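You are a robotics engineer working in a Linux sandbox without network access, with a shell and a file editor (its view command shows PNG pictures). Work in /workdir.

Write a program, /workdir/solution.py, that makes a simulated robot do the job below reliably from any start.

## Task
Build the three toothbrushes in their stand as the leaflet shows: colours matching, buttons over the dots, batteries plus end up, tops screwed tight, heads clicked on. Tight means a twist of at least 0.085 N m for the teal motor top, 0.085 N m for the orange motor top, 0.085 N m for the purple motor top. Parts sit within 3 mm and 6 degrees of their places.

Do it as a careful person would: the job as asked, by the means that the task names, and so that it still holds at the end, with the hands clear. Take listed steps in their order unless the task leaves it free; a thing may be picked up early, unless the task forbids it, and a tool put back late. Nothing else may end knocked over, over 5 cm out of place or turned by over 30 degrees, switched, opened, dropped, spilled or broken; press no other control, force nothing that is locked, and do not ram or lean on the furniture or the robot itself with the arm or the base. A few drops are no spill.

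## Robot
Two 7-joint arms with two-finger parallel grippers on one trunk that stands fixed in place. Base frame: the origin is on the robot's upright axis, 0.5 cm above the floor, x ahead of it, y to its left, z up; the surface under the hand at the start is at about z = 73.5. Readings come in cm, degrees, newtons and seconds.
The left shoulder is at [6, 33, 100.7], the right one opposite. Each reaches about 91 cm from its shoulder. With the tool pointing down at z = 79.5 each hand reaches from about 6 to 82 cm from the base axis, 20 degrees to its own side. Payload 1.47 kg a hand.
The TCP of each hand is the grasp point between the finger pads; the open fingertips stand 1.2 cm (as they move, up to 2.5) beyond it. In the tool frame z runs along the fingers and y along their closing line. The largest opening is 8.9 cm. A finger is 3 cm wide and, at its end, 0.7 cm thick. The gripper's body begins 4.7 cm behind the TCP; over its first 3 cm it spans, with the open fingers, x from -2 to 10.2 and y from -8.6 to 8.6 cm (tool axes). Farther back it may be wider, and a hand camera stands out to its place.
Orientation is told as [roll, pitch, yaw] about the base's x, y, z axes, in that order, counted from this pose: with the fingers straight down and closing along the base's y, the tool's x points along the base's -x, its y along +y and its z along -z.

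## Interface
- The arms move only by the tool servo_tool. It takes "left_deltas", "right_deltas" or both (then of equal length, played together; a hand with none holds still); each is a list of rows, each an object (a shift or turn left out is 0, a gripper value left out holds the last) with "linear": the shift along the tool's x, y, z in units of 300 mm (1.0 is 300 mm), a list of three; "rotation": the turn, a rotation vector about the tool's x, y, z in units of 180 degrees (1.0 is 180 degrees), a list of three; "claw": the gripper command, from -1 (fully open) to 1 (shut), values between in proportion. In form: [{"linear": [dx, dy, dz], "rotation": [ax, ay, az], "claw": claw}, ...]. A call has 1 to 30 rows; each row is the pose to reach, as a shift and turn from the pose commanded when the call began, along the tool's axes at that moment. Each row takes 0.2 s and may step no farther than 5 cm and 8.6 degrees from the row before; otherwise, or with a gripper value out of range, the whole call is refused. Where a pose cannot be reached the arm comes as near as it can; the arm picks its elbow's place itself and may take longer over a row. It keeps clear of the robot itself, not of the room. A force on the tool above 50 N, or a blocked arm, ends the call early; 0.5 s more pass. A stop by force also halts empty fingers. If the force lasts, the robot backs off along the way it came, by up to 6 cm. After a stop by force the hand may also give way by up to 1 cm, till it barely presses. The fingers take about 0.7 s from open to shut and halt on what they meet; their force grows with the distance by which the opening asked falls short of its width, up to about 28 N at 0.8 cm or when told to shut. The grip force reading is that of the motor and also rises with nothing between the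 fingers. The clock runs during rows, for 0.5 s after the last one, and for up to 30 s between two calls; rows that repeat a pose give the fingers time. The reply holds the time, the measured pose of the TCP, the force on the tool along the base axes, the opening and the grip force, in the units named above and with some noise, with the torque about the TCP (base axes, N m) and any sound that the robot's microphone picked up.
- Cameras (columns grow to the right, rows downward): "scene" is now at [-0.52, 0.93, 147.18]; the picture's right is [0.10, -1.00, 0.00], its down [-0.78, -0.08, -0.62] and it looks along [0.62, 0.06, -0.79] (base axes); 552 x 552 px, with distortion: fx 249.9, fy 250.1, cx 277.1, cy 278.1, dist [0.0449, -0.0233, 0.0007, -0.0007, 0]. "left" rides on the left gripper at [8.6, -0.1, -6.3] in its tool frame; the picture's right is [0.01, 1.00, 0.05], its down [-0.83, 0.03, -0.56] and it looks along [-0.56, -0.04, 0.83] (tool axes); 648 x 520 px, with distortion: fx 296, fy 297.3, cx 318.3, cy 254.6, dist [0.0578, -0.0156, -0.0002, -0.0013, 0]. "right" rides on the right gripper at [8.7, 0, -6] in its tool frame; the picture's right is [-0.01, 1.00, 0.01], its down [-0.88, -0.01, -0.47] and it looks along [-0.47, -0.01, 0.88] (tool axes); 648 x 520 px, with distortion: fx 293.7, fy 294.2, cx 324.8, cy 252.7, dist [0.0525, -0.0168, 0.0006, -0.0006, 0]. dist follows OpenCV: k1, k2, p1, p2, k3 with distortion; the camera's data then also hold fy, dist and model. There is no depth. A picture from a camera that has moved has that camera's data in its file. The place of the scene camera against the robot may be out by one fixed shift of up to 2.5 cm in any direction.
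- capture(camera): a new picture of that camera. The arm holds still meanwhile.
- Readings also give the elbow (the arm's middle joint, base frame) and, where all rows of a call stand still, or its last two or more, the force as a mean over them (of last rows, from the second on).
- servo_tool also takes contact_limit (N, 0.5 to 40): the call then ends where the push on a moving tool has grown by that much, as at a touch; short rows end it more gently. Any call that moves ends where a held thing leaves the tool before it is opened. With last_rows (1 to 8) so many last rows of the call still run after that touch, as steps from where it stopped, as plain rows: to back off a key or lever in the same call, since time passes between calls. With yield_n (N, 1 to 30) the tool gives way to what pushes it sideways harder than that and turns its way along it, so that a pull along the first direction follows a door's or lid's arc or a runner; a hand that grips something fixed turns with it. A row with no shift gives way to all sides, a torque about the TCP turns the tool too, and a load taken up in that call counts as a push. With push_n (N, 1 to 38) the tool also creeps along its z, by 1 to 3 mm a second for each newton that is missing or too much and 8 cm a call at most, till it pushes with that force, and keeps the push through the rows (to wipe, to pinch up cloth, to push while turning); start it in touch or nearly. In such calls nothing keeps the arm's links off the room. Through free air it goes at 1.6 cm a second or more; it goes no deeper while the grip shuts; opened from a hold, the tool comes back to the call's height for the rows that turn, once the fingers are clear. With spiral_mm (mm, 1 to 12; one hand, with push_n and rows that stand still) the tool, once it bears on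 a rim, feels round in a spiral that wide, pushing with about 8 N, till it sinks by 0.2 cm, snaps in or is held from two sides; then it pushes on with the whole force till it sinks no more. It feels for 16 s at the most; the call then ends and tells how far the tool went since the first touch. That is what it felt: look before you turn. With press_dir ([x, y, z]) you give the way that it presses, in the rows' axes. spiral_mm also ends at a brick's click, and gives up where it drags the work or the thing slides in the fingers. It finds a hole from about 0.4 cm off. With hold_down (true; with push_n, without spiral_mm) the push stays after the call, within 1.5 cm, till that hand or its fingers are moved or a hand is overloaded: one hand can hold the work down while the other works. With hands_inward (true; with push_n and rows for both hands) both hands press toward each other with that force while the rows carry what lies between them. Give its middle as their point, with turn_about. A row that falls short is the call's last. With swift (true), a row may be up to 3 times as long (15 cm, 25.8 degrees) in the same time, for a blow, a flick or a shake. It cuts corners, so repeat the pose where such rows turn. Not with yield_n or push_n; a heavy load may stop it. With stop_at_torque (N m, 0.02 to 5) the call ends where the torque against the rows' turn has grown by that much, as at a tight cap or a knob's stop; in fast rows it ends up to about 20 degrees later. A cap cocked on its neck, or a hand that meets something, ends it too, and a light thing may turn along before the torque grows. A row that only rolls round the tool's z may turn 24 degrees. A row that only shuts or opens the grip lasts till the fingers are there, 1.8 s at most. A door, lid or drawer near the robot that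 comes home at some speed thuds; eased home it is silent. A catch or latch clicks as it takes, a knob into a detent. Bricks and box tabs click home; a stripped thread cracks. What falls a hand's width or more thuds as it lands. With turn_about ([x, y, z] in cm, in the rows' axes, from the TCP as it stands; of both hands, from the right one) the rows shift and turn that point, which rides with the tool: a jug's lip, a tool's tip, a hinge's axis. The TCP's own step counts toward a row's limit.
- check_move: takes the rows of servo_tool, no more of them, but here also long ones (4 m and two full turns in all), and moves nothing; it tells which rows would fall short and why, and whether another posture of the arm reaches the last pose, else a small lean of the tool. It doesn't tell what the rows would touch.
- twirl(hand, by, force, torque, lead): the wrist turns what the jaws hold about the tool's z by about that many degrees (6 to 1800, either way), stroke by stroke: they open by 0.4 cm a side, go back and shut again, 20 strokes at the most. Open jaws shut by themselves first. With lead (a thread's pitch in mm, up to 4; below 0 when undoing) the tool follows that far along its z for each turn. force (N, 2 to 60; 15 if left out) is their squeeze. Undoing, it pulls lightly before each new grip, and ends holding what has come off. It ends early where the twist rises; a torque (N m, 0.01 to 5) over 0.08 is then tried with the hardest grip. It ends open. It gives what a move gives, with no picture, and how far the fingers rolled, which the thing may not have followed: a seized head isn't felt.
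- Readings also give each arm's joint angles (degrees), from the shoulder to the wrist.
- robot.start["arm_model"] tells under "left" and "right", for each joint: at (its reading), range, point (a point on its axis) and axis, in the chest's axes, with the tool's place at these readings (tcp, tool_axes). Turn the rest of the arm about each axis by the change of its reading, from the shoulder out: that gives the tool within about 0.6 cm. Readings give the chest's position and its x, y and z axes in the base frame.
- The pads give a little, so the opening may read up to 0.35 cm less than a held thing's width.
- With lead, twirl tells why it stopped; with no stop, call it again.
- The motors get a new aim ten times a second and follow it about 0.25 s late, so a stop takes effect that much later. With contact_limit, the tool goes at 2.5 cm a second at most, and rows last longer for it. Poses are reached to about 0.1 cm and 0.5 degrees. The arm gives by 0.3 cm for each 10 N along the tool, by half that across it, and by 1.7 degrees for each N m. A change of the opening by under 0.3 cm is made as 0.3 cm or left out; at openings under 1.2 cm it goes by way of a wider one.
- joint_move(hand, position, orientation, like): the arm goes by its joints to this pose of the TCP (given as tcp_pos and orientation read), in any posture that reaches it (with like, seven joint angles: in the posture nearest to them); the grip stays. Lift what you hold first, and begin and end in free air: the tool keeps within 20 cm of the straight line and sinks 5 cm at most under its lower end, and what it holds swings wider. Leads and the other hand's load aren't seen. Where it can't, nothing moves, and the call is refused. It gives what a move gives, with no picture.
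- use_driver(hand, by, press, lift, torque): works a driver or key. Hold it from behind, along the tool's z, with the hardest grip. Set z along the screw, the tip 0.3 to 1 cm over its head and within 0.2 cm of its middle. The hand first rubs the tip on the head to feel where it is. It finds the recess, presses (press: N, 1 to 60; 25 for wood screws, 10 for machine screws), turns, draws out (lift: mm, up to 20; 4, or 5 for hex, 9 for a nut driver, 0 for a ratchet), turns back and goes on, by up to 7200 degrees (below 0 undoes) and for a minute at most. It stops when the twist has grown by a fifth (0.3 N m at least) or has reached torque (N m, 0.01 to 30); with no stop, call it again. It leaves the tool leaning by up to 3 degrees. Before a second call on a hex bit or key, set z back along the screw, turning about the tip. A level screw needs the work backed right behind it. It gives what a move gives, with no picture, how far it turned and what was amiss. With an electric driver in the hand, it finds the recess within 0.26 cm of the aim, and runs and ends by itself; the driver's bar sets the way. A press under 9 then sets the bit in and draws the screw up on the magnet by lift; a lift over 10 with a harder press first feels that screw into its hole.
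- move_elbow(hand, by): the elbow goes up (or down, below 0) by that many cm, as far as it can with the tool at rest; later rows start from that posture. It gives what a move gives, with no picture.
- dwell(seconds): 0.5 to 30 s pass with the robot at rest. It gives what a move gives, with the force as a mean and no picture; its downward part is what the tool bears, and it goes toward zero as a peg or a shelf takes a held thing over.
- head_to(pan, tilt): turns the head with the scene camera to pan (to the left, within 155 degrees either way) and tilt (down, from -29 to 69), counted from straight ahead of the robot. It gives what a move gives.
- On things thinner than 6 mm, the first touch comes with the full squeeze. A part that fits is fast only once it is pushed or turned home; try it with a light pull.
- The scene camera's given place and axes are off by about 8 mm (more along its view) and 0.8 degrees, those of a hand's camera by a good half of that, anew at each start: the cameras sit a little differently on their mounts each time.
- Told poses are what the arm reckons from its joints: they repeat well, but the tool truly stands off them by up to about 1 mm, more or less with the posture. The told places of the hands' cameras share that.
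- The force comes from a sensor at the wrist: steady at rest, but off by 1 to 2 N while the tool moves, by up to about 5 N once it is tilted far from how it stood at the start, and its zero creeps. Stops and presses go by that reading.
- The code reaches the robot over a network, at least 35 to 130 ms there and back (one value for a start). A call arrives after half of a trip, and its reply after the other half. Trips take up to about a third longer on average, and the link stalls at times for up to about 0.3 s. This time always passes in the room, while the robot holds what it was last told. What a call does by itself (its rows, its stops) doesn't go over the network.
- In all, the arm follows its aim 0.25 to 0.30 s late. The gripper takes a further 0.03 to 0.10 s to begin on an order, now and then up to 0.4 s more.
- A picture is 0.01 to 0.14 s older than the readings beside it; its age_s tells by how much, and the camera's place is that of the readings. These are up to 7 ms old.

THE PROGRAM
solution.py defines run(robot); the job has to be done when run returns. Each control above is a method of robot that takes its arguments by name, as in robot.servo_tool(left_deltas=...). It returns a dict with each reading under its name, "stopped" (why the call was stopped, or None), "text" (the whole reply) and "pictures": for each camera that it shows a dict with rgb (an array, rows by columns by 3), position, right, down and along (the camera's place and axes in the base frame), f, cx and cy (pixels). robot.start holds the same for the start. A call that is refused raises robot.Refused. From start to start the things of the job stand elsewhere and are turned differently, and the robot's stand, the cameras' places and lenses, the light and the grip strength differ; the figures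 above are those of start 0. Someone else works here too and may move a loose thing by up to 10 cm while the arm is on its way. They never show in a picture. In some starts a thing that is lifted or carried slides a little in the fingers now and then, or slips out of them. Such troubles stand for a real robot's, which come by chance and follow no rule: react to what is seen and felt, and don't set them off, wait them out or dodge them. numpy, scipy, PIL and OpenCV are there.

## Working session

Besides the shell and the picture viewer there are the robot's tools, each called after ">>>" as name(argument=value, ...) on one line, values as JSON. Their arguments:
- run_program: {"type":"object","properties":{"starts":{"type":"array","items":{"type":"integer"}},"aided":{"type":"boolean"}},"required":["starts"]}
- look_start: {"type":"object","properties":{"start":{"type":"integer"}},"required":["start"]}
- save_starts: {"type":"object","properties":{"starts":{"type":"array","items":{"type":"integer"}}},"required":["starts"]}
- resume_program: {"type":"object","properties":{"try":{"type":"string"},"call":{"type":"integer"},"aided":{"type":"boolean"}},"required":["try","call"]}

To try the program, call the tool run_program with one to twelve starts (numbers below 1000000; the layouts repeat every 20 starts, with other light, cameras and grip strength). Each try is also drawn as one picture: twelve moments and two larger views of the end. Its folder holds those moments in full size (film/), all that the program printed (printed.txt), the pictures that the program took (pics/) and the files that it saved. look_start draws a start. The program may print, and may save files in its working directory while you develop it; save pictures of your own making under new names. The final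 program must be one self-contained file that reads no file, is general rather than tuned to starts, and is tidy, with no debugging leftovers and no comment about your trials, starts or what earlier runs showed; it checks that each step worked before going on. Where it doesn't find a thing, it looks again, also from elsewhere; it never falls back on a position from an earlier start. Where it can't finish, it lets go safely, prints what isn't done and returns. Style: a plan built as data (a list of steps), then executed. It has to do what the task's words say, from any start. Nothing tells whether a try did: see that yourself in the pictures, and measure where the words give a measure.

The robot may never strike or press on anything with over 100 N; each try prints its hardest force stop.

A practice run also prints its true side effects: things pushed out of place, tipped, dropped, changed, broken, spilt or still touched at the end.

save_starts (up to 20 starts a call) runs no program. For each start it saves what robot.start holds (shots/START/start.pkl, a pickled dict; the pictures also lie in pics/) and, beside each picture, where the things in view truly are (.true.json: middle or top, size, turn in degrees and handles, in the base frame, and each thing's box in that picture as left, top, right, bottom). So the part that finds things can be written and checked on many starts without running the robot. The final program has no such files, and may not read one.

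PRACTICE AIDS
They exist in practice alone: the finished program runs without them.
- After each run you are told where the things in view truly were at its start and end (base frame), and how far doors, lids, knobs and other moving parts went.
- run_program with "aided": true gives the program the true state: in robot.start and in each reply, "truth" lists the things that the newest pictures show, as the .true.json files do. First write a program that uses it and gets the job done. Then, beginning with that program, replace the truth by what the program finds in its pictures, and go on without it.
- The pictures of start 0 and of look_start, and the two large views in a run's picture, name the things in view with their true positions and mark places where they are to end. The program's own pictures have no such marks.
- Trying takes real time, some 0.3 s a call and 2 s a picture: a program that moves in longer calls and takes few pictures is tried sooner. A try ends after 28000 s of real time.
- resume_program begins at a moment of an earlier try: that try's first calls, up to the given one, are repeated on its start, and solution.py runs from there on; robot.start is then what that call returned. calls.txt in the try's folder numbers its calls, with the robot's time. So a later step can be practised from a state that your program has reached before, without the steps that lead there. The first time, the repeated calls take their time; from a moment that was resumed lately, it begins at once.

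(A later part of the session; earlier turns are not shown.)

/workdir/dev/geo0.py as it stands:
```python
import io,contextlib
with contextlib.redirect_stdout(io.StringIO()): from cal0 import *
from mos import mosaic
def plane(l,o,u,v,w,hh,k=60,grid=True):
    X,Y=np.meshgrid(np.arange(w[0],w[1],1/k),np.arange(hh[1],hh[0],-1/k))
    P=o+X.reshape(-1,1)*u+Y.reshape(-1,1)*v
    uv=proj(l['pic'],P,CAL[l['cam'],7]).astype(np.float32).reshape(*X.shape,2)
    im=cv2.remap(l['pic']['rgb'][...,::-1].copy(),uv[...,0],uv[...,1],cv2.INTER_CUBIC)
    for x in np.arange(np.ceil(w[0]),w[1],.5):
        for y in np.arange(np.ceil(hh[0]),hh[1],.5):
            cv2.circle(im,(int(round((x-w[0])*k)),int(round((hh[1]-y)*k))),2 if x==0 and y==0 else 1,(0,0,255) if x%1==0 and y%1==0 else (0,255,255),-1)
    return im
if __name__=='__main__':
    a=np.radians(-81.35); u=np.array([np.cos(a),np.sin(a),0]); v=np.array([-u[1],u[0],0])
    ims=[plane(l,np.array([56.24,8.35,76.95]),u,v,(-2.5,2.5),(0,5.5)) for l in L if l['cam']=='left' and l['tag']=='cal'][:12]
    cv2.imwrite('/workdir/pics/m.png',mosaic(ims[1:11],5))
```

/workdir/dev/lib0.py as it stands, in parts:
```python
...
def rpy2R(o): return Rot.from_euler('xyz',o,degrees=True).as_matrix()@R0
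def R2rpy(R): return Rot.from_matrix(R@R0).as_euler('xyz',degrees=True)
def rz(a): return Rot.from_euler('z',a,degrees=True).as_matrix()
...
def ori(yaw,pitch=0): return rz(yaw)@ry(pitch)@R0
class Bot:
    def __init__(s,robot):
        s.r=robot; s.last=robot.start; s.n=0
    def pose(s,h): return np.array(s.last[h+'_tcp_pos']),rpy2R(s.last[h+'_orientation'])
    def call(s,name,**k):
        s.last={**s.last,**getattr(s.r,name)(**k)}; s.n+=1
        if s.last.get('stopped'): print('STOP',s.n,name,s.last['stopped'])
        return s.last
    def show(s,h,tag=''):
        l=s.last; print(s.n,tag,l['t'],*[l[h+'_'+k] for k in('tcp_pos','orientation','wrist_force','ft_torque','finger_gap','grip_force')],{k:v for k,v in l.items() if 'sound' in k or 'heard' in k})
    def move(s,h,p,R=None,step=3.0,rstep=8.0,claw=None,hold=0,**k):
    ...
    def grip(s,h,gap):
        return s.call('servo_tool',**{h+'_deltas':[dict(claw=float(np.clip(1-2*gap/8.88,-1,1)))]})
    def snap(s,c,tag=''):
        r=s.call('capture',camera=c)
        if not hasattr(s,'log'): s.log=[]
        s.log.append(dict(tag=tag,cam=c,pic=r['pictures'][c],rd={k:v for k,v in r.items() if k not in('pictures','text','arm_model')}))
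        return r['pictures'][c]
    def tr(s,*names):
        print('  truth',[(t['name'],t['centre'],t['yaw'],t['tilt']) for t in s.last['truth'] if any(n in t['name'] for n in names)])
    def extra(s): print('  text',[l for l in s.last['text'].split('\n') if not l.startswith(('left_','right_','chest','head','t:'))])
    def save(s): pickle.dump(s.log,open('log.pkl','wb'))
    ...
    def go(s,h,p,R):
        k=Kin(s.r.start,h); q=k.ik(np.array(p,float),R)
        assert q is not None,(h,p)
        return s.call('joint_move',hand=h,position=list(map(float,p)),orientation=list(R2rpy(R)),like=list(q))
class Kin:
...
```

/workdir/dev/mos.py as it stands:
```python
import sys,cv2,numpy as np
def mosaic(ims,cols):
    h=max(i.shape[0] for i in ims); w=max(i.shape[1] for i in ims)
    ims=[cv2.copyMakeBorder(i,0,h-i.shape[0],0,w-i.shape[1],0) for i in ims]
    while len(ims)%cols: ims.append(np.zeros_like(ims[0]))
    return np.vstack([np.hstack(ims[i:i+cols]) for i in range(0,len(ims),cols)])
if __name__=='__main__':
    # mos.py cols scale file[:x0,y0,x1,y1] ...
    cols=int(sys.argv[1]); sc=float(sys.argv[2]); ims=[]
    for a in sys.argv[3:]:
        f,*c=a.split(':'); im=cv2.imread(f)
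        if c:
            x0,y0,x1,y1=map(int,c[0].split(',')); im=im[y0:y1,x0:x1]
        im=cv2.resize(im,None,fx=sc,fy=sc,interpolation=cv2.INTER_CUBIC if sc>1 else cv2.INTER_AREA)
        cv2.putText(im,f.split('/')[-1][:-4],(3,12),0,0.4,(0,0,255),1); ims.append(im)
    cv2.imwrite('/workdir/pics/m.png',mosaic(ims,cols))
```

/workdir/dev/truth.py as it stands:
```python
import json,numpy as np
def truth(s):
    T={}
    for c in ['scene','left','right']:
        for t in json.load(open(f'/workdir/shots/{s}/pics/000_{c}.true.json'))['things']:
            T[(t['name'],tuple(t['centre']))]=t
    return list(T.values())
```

View /workdir/pics/m.png

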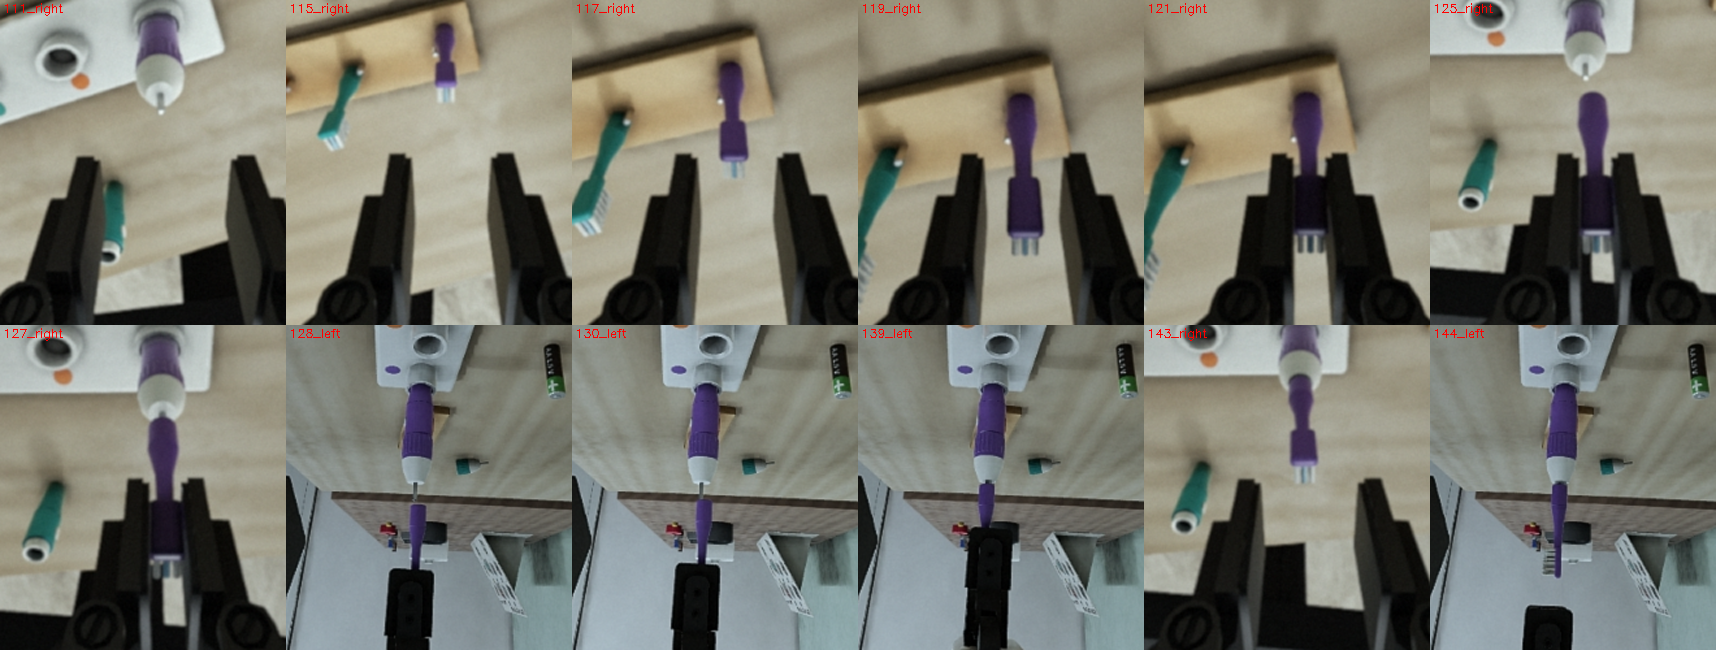

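```bash
cd /workdir; python3 - <<'E'
s=open('dev/lib0.py').read()
s=s.replace("        return s.call('joint_move',hand=h,position=list(map(float,p)),orientation=list(R2rpy(R)),like=list(q))","        s.call('joint_move',hand=h,position=list(map(float,p)),orientation=list(R2rpy(R)),like=list(q)); s.call('dwell',seconds=.5); print('   jm err',(s.pose(h)[0]-p).round(2))")
open('dev/lib0.py','w').write(s)
E
cat dev/lib0.py > solution.py; cat >> solution.py <<'E'
def run(robot):
    b=Bot(robot); L,R='left','right'
    S=np.array([60.07,1.5,0]); N=('purple b','purple t')
    p,Rm=b.pose(R)
    b.grip(R,0); b.move(R,p,rz(16)@Rm,rstep=4); b.grip(R,4); b.move(R,p+[0,0,9])
    H=np.array([65.22,-21.33,0])
    b.go(R,H+[0,0,90],ori(171)); b.grip(R,2.4); b.move(R,H+[0,0,81.7],ori(171),step=1)
    b.grip(R,0); b.show(R); b.snap(R); b.tr('purple b')
    b.move(R,H+[0,0,97]); Rq=ori(171+17.65)
    b.go(R,S+[0,0,97],Rq); b.move(R,S+[0,0,94.3],step=1,hold=1); b.show(R); b.snap(R); b.snap(L); b.tr(*N)
    b.move(R,S+[0,0,92],step=.1,contact_limit=3); b.show(R); b.snap(L); b.tr(*N)
    for f in(5,10,15,20,25,30):
        b.call('servo_tool',right_deltas=[{}]*5,push_n=f); b.show(R,f); b.extra(); b.tr(*N)
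    b.grip(R,3); b.show(R); b.move(R,S+[0,0,98]); b.snap(R); b.snap(L); b.tr(*N)
    b.save()
E
```

```text
(no output)
```

>>> resume_program(try="011_start0", call=87, aided=true)

```text
start 0: the program ran to its end; ended at 166 s after 28 calls; force stops 0; side effects: none; picture: runs/013_start0/film.png
truly, at the start (base frame, cm): toothbrush stand middle [58.6, 8.7, 75.3], turned -81.0 degrees; teal toothbrush handle middle [43.6, 8.9, 77.1], turned 4.0 degrees; toothbrush battery middle [61.6, 34.9, 76.0], turned -151.0 degrees; orange toothbrush handle middle [68.9, 23.9, 77.1], turned -70.0 degrees; toothbrush battery middle [67.5, 42.7, 76.0], turned 0.0 degrees; purple toothbrush handle middle [37.8, 19.2, 77.1], turned 69.0 degrees; toothbrush battery middle [70.6, 6.8, 76.0], turned -31.0 degrees; teal motor top middle [75.4, -26.8, 74.6], turned 76.0 degrees; teal brush head middle [63.1, -15.0, 78.0], turned -80.0 degrees; orange motor top middle [70.0, 16.1, 74.7], turned 131.0 degrees; orange brush head middle [63.4, -10.0, 78.0], turned -90.0 degrees; purple motor top middle [55.6, -28.7, 74.7], turned -143.0 degrees; purple brush head middle [65.0, -21.3, 78.0], turned -99.0 degrees; battery block middle [54.0, 34.7, 74.4], turned -73.0 degrees; peg block middle [63.9, -15.7, 74.7], turned -85.0 degrees
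truly, at the end (base frame, cm): toothbrush stand middle [58.6, 8.7, 75.3], turned -81.0 degrees; teal toothbrush handle middle [43.6, 8.9, 77.1], turned 4.0 degrees; orange toothbrush handle middle [68.9, 23.9, 77.1], turned -70.0 degrees; toothbrush battery middle [67.5, 42.7, 76.0], turned 0.0 degrees; purple toothbrush handle middle [60.0, 1.5, 78.7], turned -82.0 degrees; toothbrush battery middle [70.6, 6.8, 76.0], turned -31.0 degrees; teal motor top middle [75.4, -26.8, 74.6], turned 76.0 degrees; teal brush head middle [63.1, -15.0, 78.0], turned -80.0 degrees; orange motor top middle [70.0, 16.1, 74.7], turned 131.0 degrees; orange brush head middle [63.4, -10.0, 78.0], turned -90.0 degrees; purple motor top middle [60.0, 1.5, 84.2], turned 91.0 degrees; purple brush head middle [59.8, 1.5, 88.8], turned -81.0 degrees; battery block middle [54.0, 34.7, 74.4], turned -73.0 degrees; peg block middle [63.9, -15.7, 74.7], turned -85.0 degrees; leaflet middle [89.5, 16.5, 86.8], turned -80.0 degrees
 brush head', [60.0, 1.4, 90.7], -81.0, 0)]
STOP 17 servo_tool stopped in row 13 (right hand): the force on the tool changed by as much as was asked; the commanded pose now lies on the row's line, as far along as the tool got
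17  153.2 [60.14, 1.56, 93.46] [-0.2, 0.2, -171.5] [0.1, -0.1, 0.9] [0.02, 0.03, 0.0] 1.07 27.9 {}
  truth [('purple toothbrush handle', [60.1, 1.5, 78.7], -81.0, 1), ('purple brush head', [60.0, 1.5, 89.8], -81.0, 0)]
19 5 154.8 [60.14, 1.52, 93.41] [-0.3, 0.4, -171.5] [-0.2, -0.3, 4.9] [0.06, 0.02, 0.0] 1.07 28.5 {}
  text ["right joints allow a turn about the tool's z of: [160.0, -210.0]"]
  truth [('purple toothbrush handle', [60.1, 1.5, 78.7], -81.0, 1), ('purple brush head', [60.0, 1.4, 89.8], -81.0, 1)]
20 10 156.4 [60.2, 1.57, 92.97] [0.0, 0.2, -171.5] [-0.6, -0.4, 5.9] [0.07, 0.01, 0.01] 1.07 27.5 {}
  text ["right joints allow a turn about the tool's z of: [160.0, -220.0]"]
  truth [('purple toothbrush handle', [60.2, 1.5, 78.7], -81.0, 1), ('purple brush head', [60.1, 1.5, 89.3], -81.0, 0)]
21 15 158.0 [60.23, 1.68, 92.85] [-0.2, 0.6, -171.5] [-1.1, -1.0, 14.1] [0.02, 0.07, 0.0] 1.07 27.9 {}
  text ["right joints allow a turn about the tool's z of: [160.0, -220.0]"]
  truth [('purple toothbrush handle', [60.2, 1.6, 78.7], -82.0, 2), ('purple brush head', [60.1, 1.6, 89.2], -81.0, 1)]
22 20 159.6 [60.35, 1.7, 92.85] [-0.3, 0.8, -171.5] [-2.0, -1.3, 20.1] [0.01, 0.16, 0.01] 1.07 28.0 {}
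  text ["right joints allow a turn about the tool's z of: [160.0, -220.0]"]
  truth [('purple toothbrush handle', [60.2, 1.6, 78.7], -81.0, 2), ('purple brush head', [60.3, 1.6, 89.2], -81.0, 1)]
23 25 161.1 [60.43, 1.73, 92.73] [-0.4, 1.1, -171.5] [-1.7, -1.3, 23.9] [-0.04, 0.17, 0.01] 1.07 28.1 {}
  text ["right joints allow a turn about the tool's z of: [160.0, -220.0]"]
  truth [('purple toothbrush handle', [60.2, 1.6, 78.7], -81.0, 3), ('purple brush head', [60.3, 1.7, 89.1], -81.0, 0)]
24 30 162.7 [60.54, 1.74, 92.3] [-0.4, 1.4, -171.5] [-1.5, -1.7, 29.2] [-0.14, 0.15, 0.01] 1.07 28.3 {'heard': 'snap'}
  text ["right joints allow a turn about the tool's z of: [160.0, -220.0]", 'heard: snap']
  truth [('purple toothbrush handle', [60.2, 1.6, 78.6], -81.0, 2), ('purple brush head', [60.4, 1.6, 88.7], -81.0, 2)]
25  164.5 [60.5, 1.7, 92.34] [-0.3, 1.4, -171.5] [0.2, -0.1, -0.2] [0.01, 0.04, 0.0] 2.96 0.1 {'heard': 'snap'}
  truth [('purple toothbrush handle', [60.0, 1.5, 78.7], -82.0, 0), ('purple brush head', [59.8, 1.5, 88.8], -81.0, 0)]
```

```bash
cd /workdir; grep 'jm err' runs/013_start0/printed.txt; sed -i "s/s.last={\*\*s.last,\*\*getattr/s.last={**s.last,'heard':None,**getattr/" dev/lib0.py; cat dev/lib0.py > solution.py; cat >> solution.py <<'E'
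def run(robot):
    b=Bot(robot); L,R='left','right'
    N=('purple m','purple t','stand')
    def sh(tag):
        l=b.last; print(tag,l['right_tcp_pos'][2],l['right_orientation'][2],l['right_wrist_force'][2],l['right_ft_torque'],l['heard'],[t['yaw'] for t in l['truth'] if any(n in t['name'] for n in N)])
    b.grip(R,0); sh('grip')
    for k in range(5):
        r=b.call('servo_tool',right_deltas=[dict(rotation=[0,0,i*5/180]) for i in range(1,25)],push_n=4,stop_at_torque=0.06); sh('stroke')
        if r['stopped']: break
        b.grip(R,3.4); b.call('servo_tool',right_deltas=[dict(rotation=[0,0,-i*20/180]) for i in range(1,7)]); b.grip(R,0)
    for k in range(16):
        r=b.call('servo_tool',right_deltas=[dict(rotation=[0,0,1.5/180])]*4); sh('inc')
        if r['heard'] or abs(r['right_ft_torque'][2])>.3: break
    print(r['text'][-500:])
    for i in range(4): b.call('dwell',seconds=.5); sh('dw')
    b.grip(R,3.6); sh('open')
    b.save()
E
```

```text
   jm err [ 0.02 -0.04  0.  ]
   jm err [-0.06 -0.03 -0.01]
```

>>> resume_program(try="011_start0", call=84, aided=true)

```text
start 0: the program crashed; ended at 165 s after 35 calls; force stops 0; side effects: none; picture: runs/014_start0/film.png
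truly, at the start (base frame, cm): toothbrush stand middle [58.6, 8.7, 75.3], turned -81.0 degrees; teal toothbrush handle middle [43.6, 8.9, 77.1], turned 4.0 degrees; toothbrush battery middle [61.6, 34.9, 76.0], turned -151.0 degrees; orange toothbrush handle middle [68.9, 23.9, 77.1], turned -70.0 degrees; toothbrush battery middle [67.5, 42.7, 76.0], turned 0.0 degrees; purple toothbrush handle middle [37.8, 19.2, 77.1], turned 69.0 degrees; toothbrush battery middle [70.6, 6.8, 76.0], turned -31.0 degrees; teal motor top middle [75.4, -26.8, 74.6], turned 76.0 degrees; teal brush head middle [63.1, -15.0, 78.0], turned -80.0 degrees; orange motor top middle [70.0, 16.1, 74.7], turned 131.0 degrees; orange brush head middle [63.4, -10.0, 78.0], turned -90.0 degrees; purple motor top middle [55.6, -28.7, 74.7], turned -143.0 degrees; purple brush head middle [65.0, -21.3, 78.0], turned -99.0 degrees; battery block middle [54.0, 34.7, 74.4], turned -73.0 degrees; peg block middle [63.9, -15.7, 74.7], turned -85.0 degrees
truly, at the end (base frame, cm): toothbrush stand middle [58.6, 8.7, 75.3], turned -81.0 degrees; teal toothbrush handle middle [43.6, 8.9, 77.1], turned 4.0 degrees; orange toothbrush handle middle [68.9, 23.9, 77.1], turned -70.0 degrees; toothbrush battery middle [67.5, 42.7, 76.0], turned 0.0 degrees; purple toothbrush handle middle [60.1, 1.5, 78.7], turned -102.0 degrees; toothbrush battery middle [70.6, 6.8, 76.0], turned -31.0 degrees; teal motor top middle [75.4, -26.8, 74.6], turned 76.0 degrees; teal brush head middle [63.1, -15.0, 78.0], turned -80.0 degrees; orange motor top middle [70.0, 16.1, 74.7], turned 131.0 degrees; orange brush head middle [63.4, -10.0, 78.0], turned -90.0 degrees; purple motor top middle [60.1, 1.4, 84.2],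 turned 77.0 degrees; purple brush head middle [65.0, -21.3, 78.0], turned -99.0 degrees; peg block middle [63.9, -15.7, 74.7], turned -85.0 degrees; battery block middle [54.0, 34.7, 74.4], turned -73.0 degrees; leaflet middle [89.5, 16.5, 86.8], turned -80.0 degrees
e amount asked; the commanded pose is now the measured one
stroke 84.12 119.5 1.2 [0.06, 0.04, 0.0] None [-81.0, -95.0, 98.0]
inc 84.12 118.1 0.0 [0.06, 0.0, 0.03] None [-81.0, -97.0, 97.0]
inc 84.12 116.6 -0.1 [0.03, -0.01, 0.04] None [-81.0, -97.0, 95.0]
inc 84.12 115.2 -0.1 [0.02, 0.01, 0.04] None [-81.0, -98.0, 94.0]
inc 84.12 113.6 -0.2 [0.05, 0.04, 0.04] None [-81.0, -98.0, 92.0]
inc 84.12 112.0 0.0 [0.03, 0.0, 0.05] None [-81.0, -99.0, 91.0]
inc 84.12 110.9 0.3 [0.02, 0.01, 0.06] None [-81.0, -99.0, 90.0]
inc 84.12 109.4 0.1 [0.0, 0.01, 0.07] None [-81.0, -100.0, 88.0]
inc 84.12 108.0 0.0 [0.03, -0.01, 0.06] None [-81.0, -100.0, 87.0]
inc 84.11 106.2 0.1 [0.02, 0.01, 0.07] None [-81.0, -101.0, 85.0]
inc 84.11 104.8 0.0 [0.02, -0.02, 0.08] None [-81.0, -101.0, 84.0]
inc 84.11 103.1 0.1 [0.01, 0.03, 0.08] None [-81.0, -101.0, 82.0]
inc 84.11 101.8 0.0 [0.16, 0.01, 0.09] None [-81.0, -102.0, 81.0]
inc 84.11 100.3 -0.2 [0.05, 0.01, 0.09] None [-81.0, -102.0, 79.0]
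inc 84.11 98.8 0.3 [0.03, 0.12, 0.1] None [-81.0, -103.0, 78.0]
inc 84.11 97.4 0.1 [0.06, 0.17, 0.11] None [-81.0, -103.0, 77.0]
inc 84.11 95.6 0.0 [0.04, 0.05, 0.11] None [-81.0, -103.0, 75.0]
47, 84.11]
right_orientation: [0.3, 0.3, 95.6]
right_wrist_force: [-0.3, 0.0, 0.0]
right_mean force: [-0.66, -0.07, -0.13]
right_ft_torque: [0.04, 0.05, 0.11]
right_finger_gap: 2.44
right_grip_force: 27.2
right_joint angles: [43.7, 42.1, -15.7, 78.9, 11.8, 60.9, 110.5]
right_elbow: [23.91, -17.89, 119.09]
right joints allow a turn about the tool's z of: [70.0, -310.0]
chest position: [-0.02, -0.01, 100.7]
chest axes: [[1.0, 0.0, 0.0], [0.0, 1.0, 0.0], [0.0, 0.0, 1.0]]
head pan, tilt: [5.5, 51.8]
dw 84.11 95.6 -0.1 [0.04, 0.03, 0.1] None [-81.0, -103.0, 75.0]
dw 84.11 95.6 0.0 [0.04, 0.03, 0.11] None [-81.0, -103.0, 75.0]
dw 84.11 95.6 -0.2 [0.01, 0.06, 0.1] None [-81.0, -103.0, 75.0]
dw 84.11 95.6 -0.1 [0.05, 0.04, 0.11] None [-81.0, -103.0, 75.0]
open 84.11 95.6 -0.2 [0.02, -0.02, 0.0] None [-81.0, -102.0, 77.0]
Traceback (most recent call last):
  File "solution.py", line 88, in run
    b.save()
    ~~~~~~^^
  File "solution.py", line 41, in save
    def save(s): pickle.dump(s.log,open('log.pkl','wb'))
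                             ^^^^^
AttributeError: 'Bot' object has no attribute 'log'
```

```bash
cd /workdir; head -9 runs/014_start0/printed.txt | cut -c1-200; tail -3 runs/014_start0/calls.txt; sed -i "s/s.r=robot; s.last=robot.start; s.n=0/s.r=robot; s.last=robot.start; s.n=0; s.log=[]/" dev/lib0.py;  cat dev/lib0.py > solution.py; cat >> solution.py <<'E'
def run(robot):
    b=Bot(robot); L,R='left','right'
    N=('purple m','purple t','stand')
    def sh(tag):
        l=b.last; print(tag,l['right_tcp_pos'][2],l['right_orientation'][2],l['right_wrist_force'][2],l['right_ft_torque'][2],l['heard'] or '',*[t['yaw'] for t in l['truth'] if any(n in t['name'] for n in N)])
    b.grip(R,0); sh('grip')
    for k in range(20):
        r=b.call('servo_tool',right_deltas=[dict(rotation=[0,0,3/180])]*2); sh('inc')
        if r['heard'] or abs(r['right_ft_torque'][2])>.4: break
    for k in range(25):
        r=b.call('servo_tool',right_deltas=[dict(rotation=[0,0,-4/180])]*2); sh('dec')
    b.grip(R,3.6); sh('open')
    b.save()
E
```

```text
grip 84.96 -150.1 0.6 [0.07, 0.0, 0.0] None [-81.0, -81.0, -175.0]
stroke 84.86 90.1 4.5 [0.01, 0.21, 0.01] None [-81.0, -90.0, 66.0]
stroke 84.58 90.1 3.5 [-0.04, 0.29, 0.02] None [-81.0, -95.0, -54.0]
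stroke 84.38 90.0 4.7 [-0.07, 0.24, 0.02] None [-81.0, -96.0, -172.0]
STOP 14 servo_tool stopped in row 19 (right hand): the torque grew by the amount asked; the commanded pose is now the measured one
stroke 84.12 119.5 1.2 [0.06, 0.04, 0.0] None [-81.0, -95.0, 98.0]
inc 84.12 118.1 0.0 [0.06, 0.0, 0.03] None [-81.0, -97.0, 97.0]
inc 84.12 116.6 -0.1 [0.03, -0.01, 0.04] None [-81.0, -97.0, 95.0]
inc 84.12 115.2 -0.1 [0.02, 0.01, 0.04] None [-81.0, -98.0, 94.0]
117 163.0 s dwell
118 164.1 s dwell
119 165.1 s servo_tool
```

>>> resume_program(try="014_start0", call=119, aided=true)

```text
start 0: the program ran to its end; ended at 198 s after 34 calls; force stops 0; side effects: none; picture: runs/015_start0/film.png
truly, at the start (base frame, cm): toothbrush stand middle [58.6, 8.7, 75.3], turned -81.0 degrees; teal toothbrush handle middle [43.6, 8.9, 77.1], turned 4.0 degrees; toothbrush battery middle [61.6, 34.9, 76.0], turned -151.0 degrees; orange toothbrush handle middle [68.9, 23.9, 77.1], turned -70.0 degrees; toothbrush battery middle [67.5, 42.7, 76.0], turned 0.0 degrees; purple toothbrush handle middle [37.8, 19.2, 77.1], turned 69.0 degrees; toothbrush battery middle [70.6, 6.8, 76.0], turned -31.0 degrees; teal motor top middle [75.4, -26.8, 74.6], turned 76.0 degrees; teal brush head middle [63.1, -15.0, 78.0], turned -80.0 degrees; orange motor top middle [70.0, 16.1, 74.7], turned 131.0 degrees; orange brush head middle [63.4, -10.0, 78.0], turned -90.0 degrees; purple motor top middle [55.6, -28.7, 74.7], turned -143.0 degrees; purple brush head middle [65.0, -21.3, 78.0], turned -99.0 degrees; battery block middle [54.0, 34.7, 74.4], turned -73.0 degrees; peg block middle [63.9, -15.7, 74.7], turned -85.0 degrees
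truly, at the end (base frame, cm): toothbrush stand middle [58.8, 8.7, 75.3], turned -83.0 degrees; teal toothbrush handle middle [43.6, 8.9, 77.1], turned 4.0 degrees; orange toothbrush handle middle [68.9, 23.9, 77.1], turned -70.0 degrees; toothbrush battery middle [67.5, 42.7, 76.0], turned 0.0 degrees; purple toothbrush handle middle [60.0, 1.5, 78.7], turned -71.0 degrees; toothbrush battery middle [70.6, 6.8, 76.0], turned -31.0 degrees; teal motor top middle [75.4, -26.8, 74.6], turned 76.0 degrees; teal brush head middle [63.1, -15.0, 78.0], turned -80.0 degrees; orange motor top middle [70.0, 16.1, 74.7], turned 131.0 degrees; orange brush head middle [63.4, -10.0, 78.0], turned -90.0 degrees; purple motor top middle [60.0, 1.5, 84.2], turned 160.0 degrees; purple brush head middle [65.0, -21.3, 78.0], turned -99.0 degrees; peg block middle [63.9, -15.7, 74.7], turned -85.0 degrees; battery block middle [54.0, 34.7, 74.4], turned -73.0 degrees; leaflet middle [89.5, 16.5, 86.8], turned -80.0 degrees
grip 84.11 95.7 0.2 0.08  -81.0 -101.0 78.0
inc 84.11 92.8 -0.1 0.1  -81.0 -102.0 75.0
inc 84.1 89.8 0.8 0.1  -81.0 -102.0 72.0
inc 84.1 86.8 0.2 0.13  -81.0 -103.0 69.0
inc 84.1 83.7 0.5 0.12  -81.0 -106.0 67.0
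inc 84.1 80.9 0.5 0.22  -82.0 -107.0 65.0
inc 84.1 78.2 1.1 0.36  -82.0 -109.0 63.0
inc 84.1 75.5 -0.1 0.43  -83.0 -111.0 62.0
dec 84.1 78.7 -0.2 0.12  -83.0 -109.0 65.0
dec 84.1 82.6 -0.1 0.01  -83.0 -107.0 69.0
dec 84.11 86.6 -0.2 0.07  -83.0 -105.0 73.0
dec 84.11 90.5 -0.2 0.06  -83.0 -101.0 77.0
dec 84.1 94.6 -0.2 0.01  -83.0 -97.0 81.0
dec 84.1 98.7 0.0 -0.01  -83.0 -93.0 85.0
dec 84.1 102.4 -0.2 0.0  -83.0 -89.0 88.0
dec 84.1 106.7 -0.1 0.0  -83.0 -85.0 93.0
dec 84.1 110.4 0.0 0.0  -83.0 -81.0 96.0
dec 84.12 114.4 0.2 0.0  -83.0 -77.0 100.0
dec 84.11 118.6 -0.3 0.0  -83.0 -73.0 105.0
dec 84.11 122.4 -0.4 -0.01  -83.0 -69.0 108.0
dec 84.1 126.4 -0.3 -0.06  -83.0 -65.0 112.0
dec 84.11 130.3 0.0 -0.1  -83.0 -64.0 116.0
dec 84.11 134.3 -0.1 -0.1  -83.0 -63.0 120.0
dec 84.11 138.2 0.1 -0.1  -83.0 -63.0 124.0
dec 84.12 142.3 -0.3 -0.08  -83.0 -63.0 128.0
dec 84.12 146.6 -0.1 -0.07  -83.0 -63.0 133.0
dec 84.12 150.5 -0.1 -0.02  -83.0 -65.0 137.0
dec 84.13 154.5 -0.2 -0.02  -83.0 -66.0 141.0
dec 84.13 158.4 0.1 -0.01  -83.0 -67.0 144.0
dec 84.13 162.7 -0.2 -0.02  -83.0 -69.0 149.0
dec 84.13 166.5 -0.1 -0.03  -83.0 -70.0 153.0
dec 84.13 170.5 -0.5 -0.02  -83.0 -70.0 157.0
dec 84.14 174.6 0.1 -0.02  -83.0 -70.0 161.0
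open 84.13 174.6 0.3 0.0  -83.0 -71.0 160.0
```

```bash
cd /workdir/dev; python3 - <<'E'
from geo0 import *
G=pickle.load(open('/workdir/runs/011_start0/log.pkl','rb')); G2=pickle.load(open('/workdir/runs/009_start0/log.pkl','rb'))
ims=[]
for l,ax in ((G[4],0),(G2[1],0),(G2[0],1)):
    p=np.array(l['rd']['right_tcp_pos']); R=rpy2R(l['rd']['right_orientation'])
    l['pic']['rgb']=(255*(l['pic']['rgb']/255)**.75).astype(np.uint8)
    c=R.T@(l['pic']['position']-p); print(c)
    ims.append(plane(l,p,R[:,ax],-R[:,2],(-9,13),(-4,22),k=24))
cv2.imwrite('/workdir/pics/m.png',mosaic(ims,3))
from truth import truth
import collections
D=collections.defaultdict(list)
for s in range(20):
    T=truth(s)
    for b in T:
        if b['name'].split()[-1] in('stand','block','leaflet'):
            for t in T:
                k=t['name'].split()[-1]
                if k in('top','battery','handle') or (k=='head' and 'peg' not in b['name']):
                    d=np.abs(rz(-b['yaw'])@(np.array(t['centre'])-b['centre']))[:2]-np.array(b['size'][:2])/2
                    D[k,b['name']].append(round(float(np.linalg.norm(np.maximum(d,0))),1))
for k in sorted(D): print(k,sorted(D[k])[:6])
E
```

```text
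[  5.87  -31.143  -3.099]
[ -0.203 -22.275  -6.279]
[22.238 -0.122 -6.298]
('battery', 'battery block') [2.2, 3.4, 3.6, 4.4, 4.5, 4.8]
('battery', 'leaflet') [6.1, 6.6, 7.7, 8.2, 8.4, 11.8]
('battery', 'peg block') [14.2, 14.9, 15.7, 16.7, 18.4, 21.0]
('battery', 'toothbrush stand') [3.6, 4.5, 4.9, 5.1, 5.5, 6.3]
('handle', 'battery block') [6.3, 6.5, 7.0, 7.3, 7.3, 7.4]
('handle', 'leaflet') [4.0, 8.9, 11.6, 11.6, 15.1, 17.5]
('handle', 'peg block') [6.8, 7.2, 7.3, 7.7, 9.5, 10.1]
('handle', 'toothbrush stand') [4.4, 5.2, 7.1, 7.4, 7.5, 8.0]
('head', 'battery block') [29.5, 32.5, 33.8, 35.9, 36.2, 36.3]
('head', 'leaflet') [4.9, 6.9, 7.6, 9.9, 10.8, 11.4]
('head', 'toothbrush stand') [6.3, 6.4, 6.9, 7.8, 8.0, 8.1]
('top', 'battery block') [4.1, 12.5, 16.9, 20.3, 20.9, 23.1]
('top', 'leaflet') [5.6, 9.0, 9.8, 18.8, 18.9, 19.7]
('top', 'peg block') [3.9, 4.7, 4.9, 5.2, 5.5, 5.6]
('top', 'toothbrush stand') [4.3, 4.6, 4.8, 5.0, 5.3, 6.0]
```

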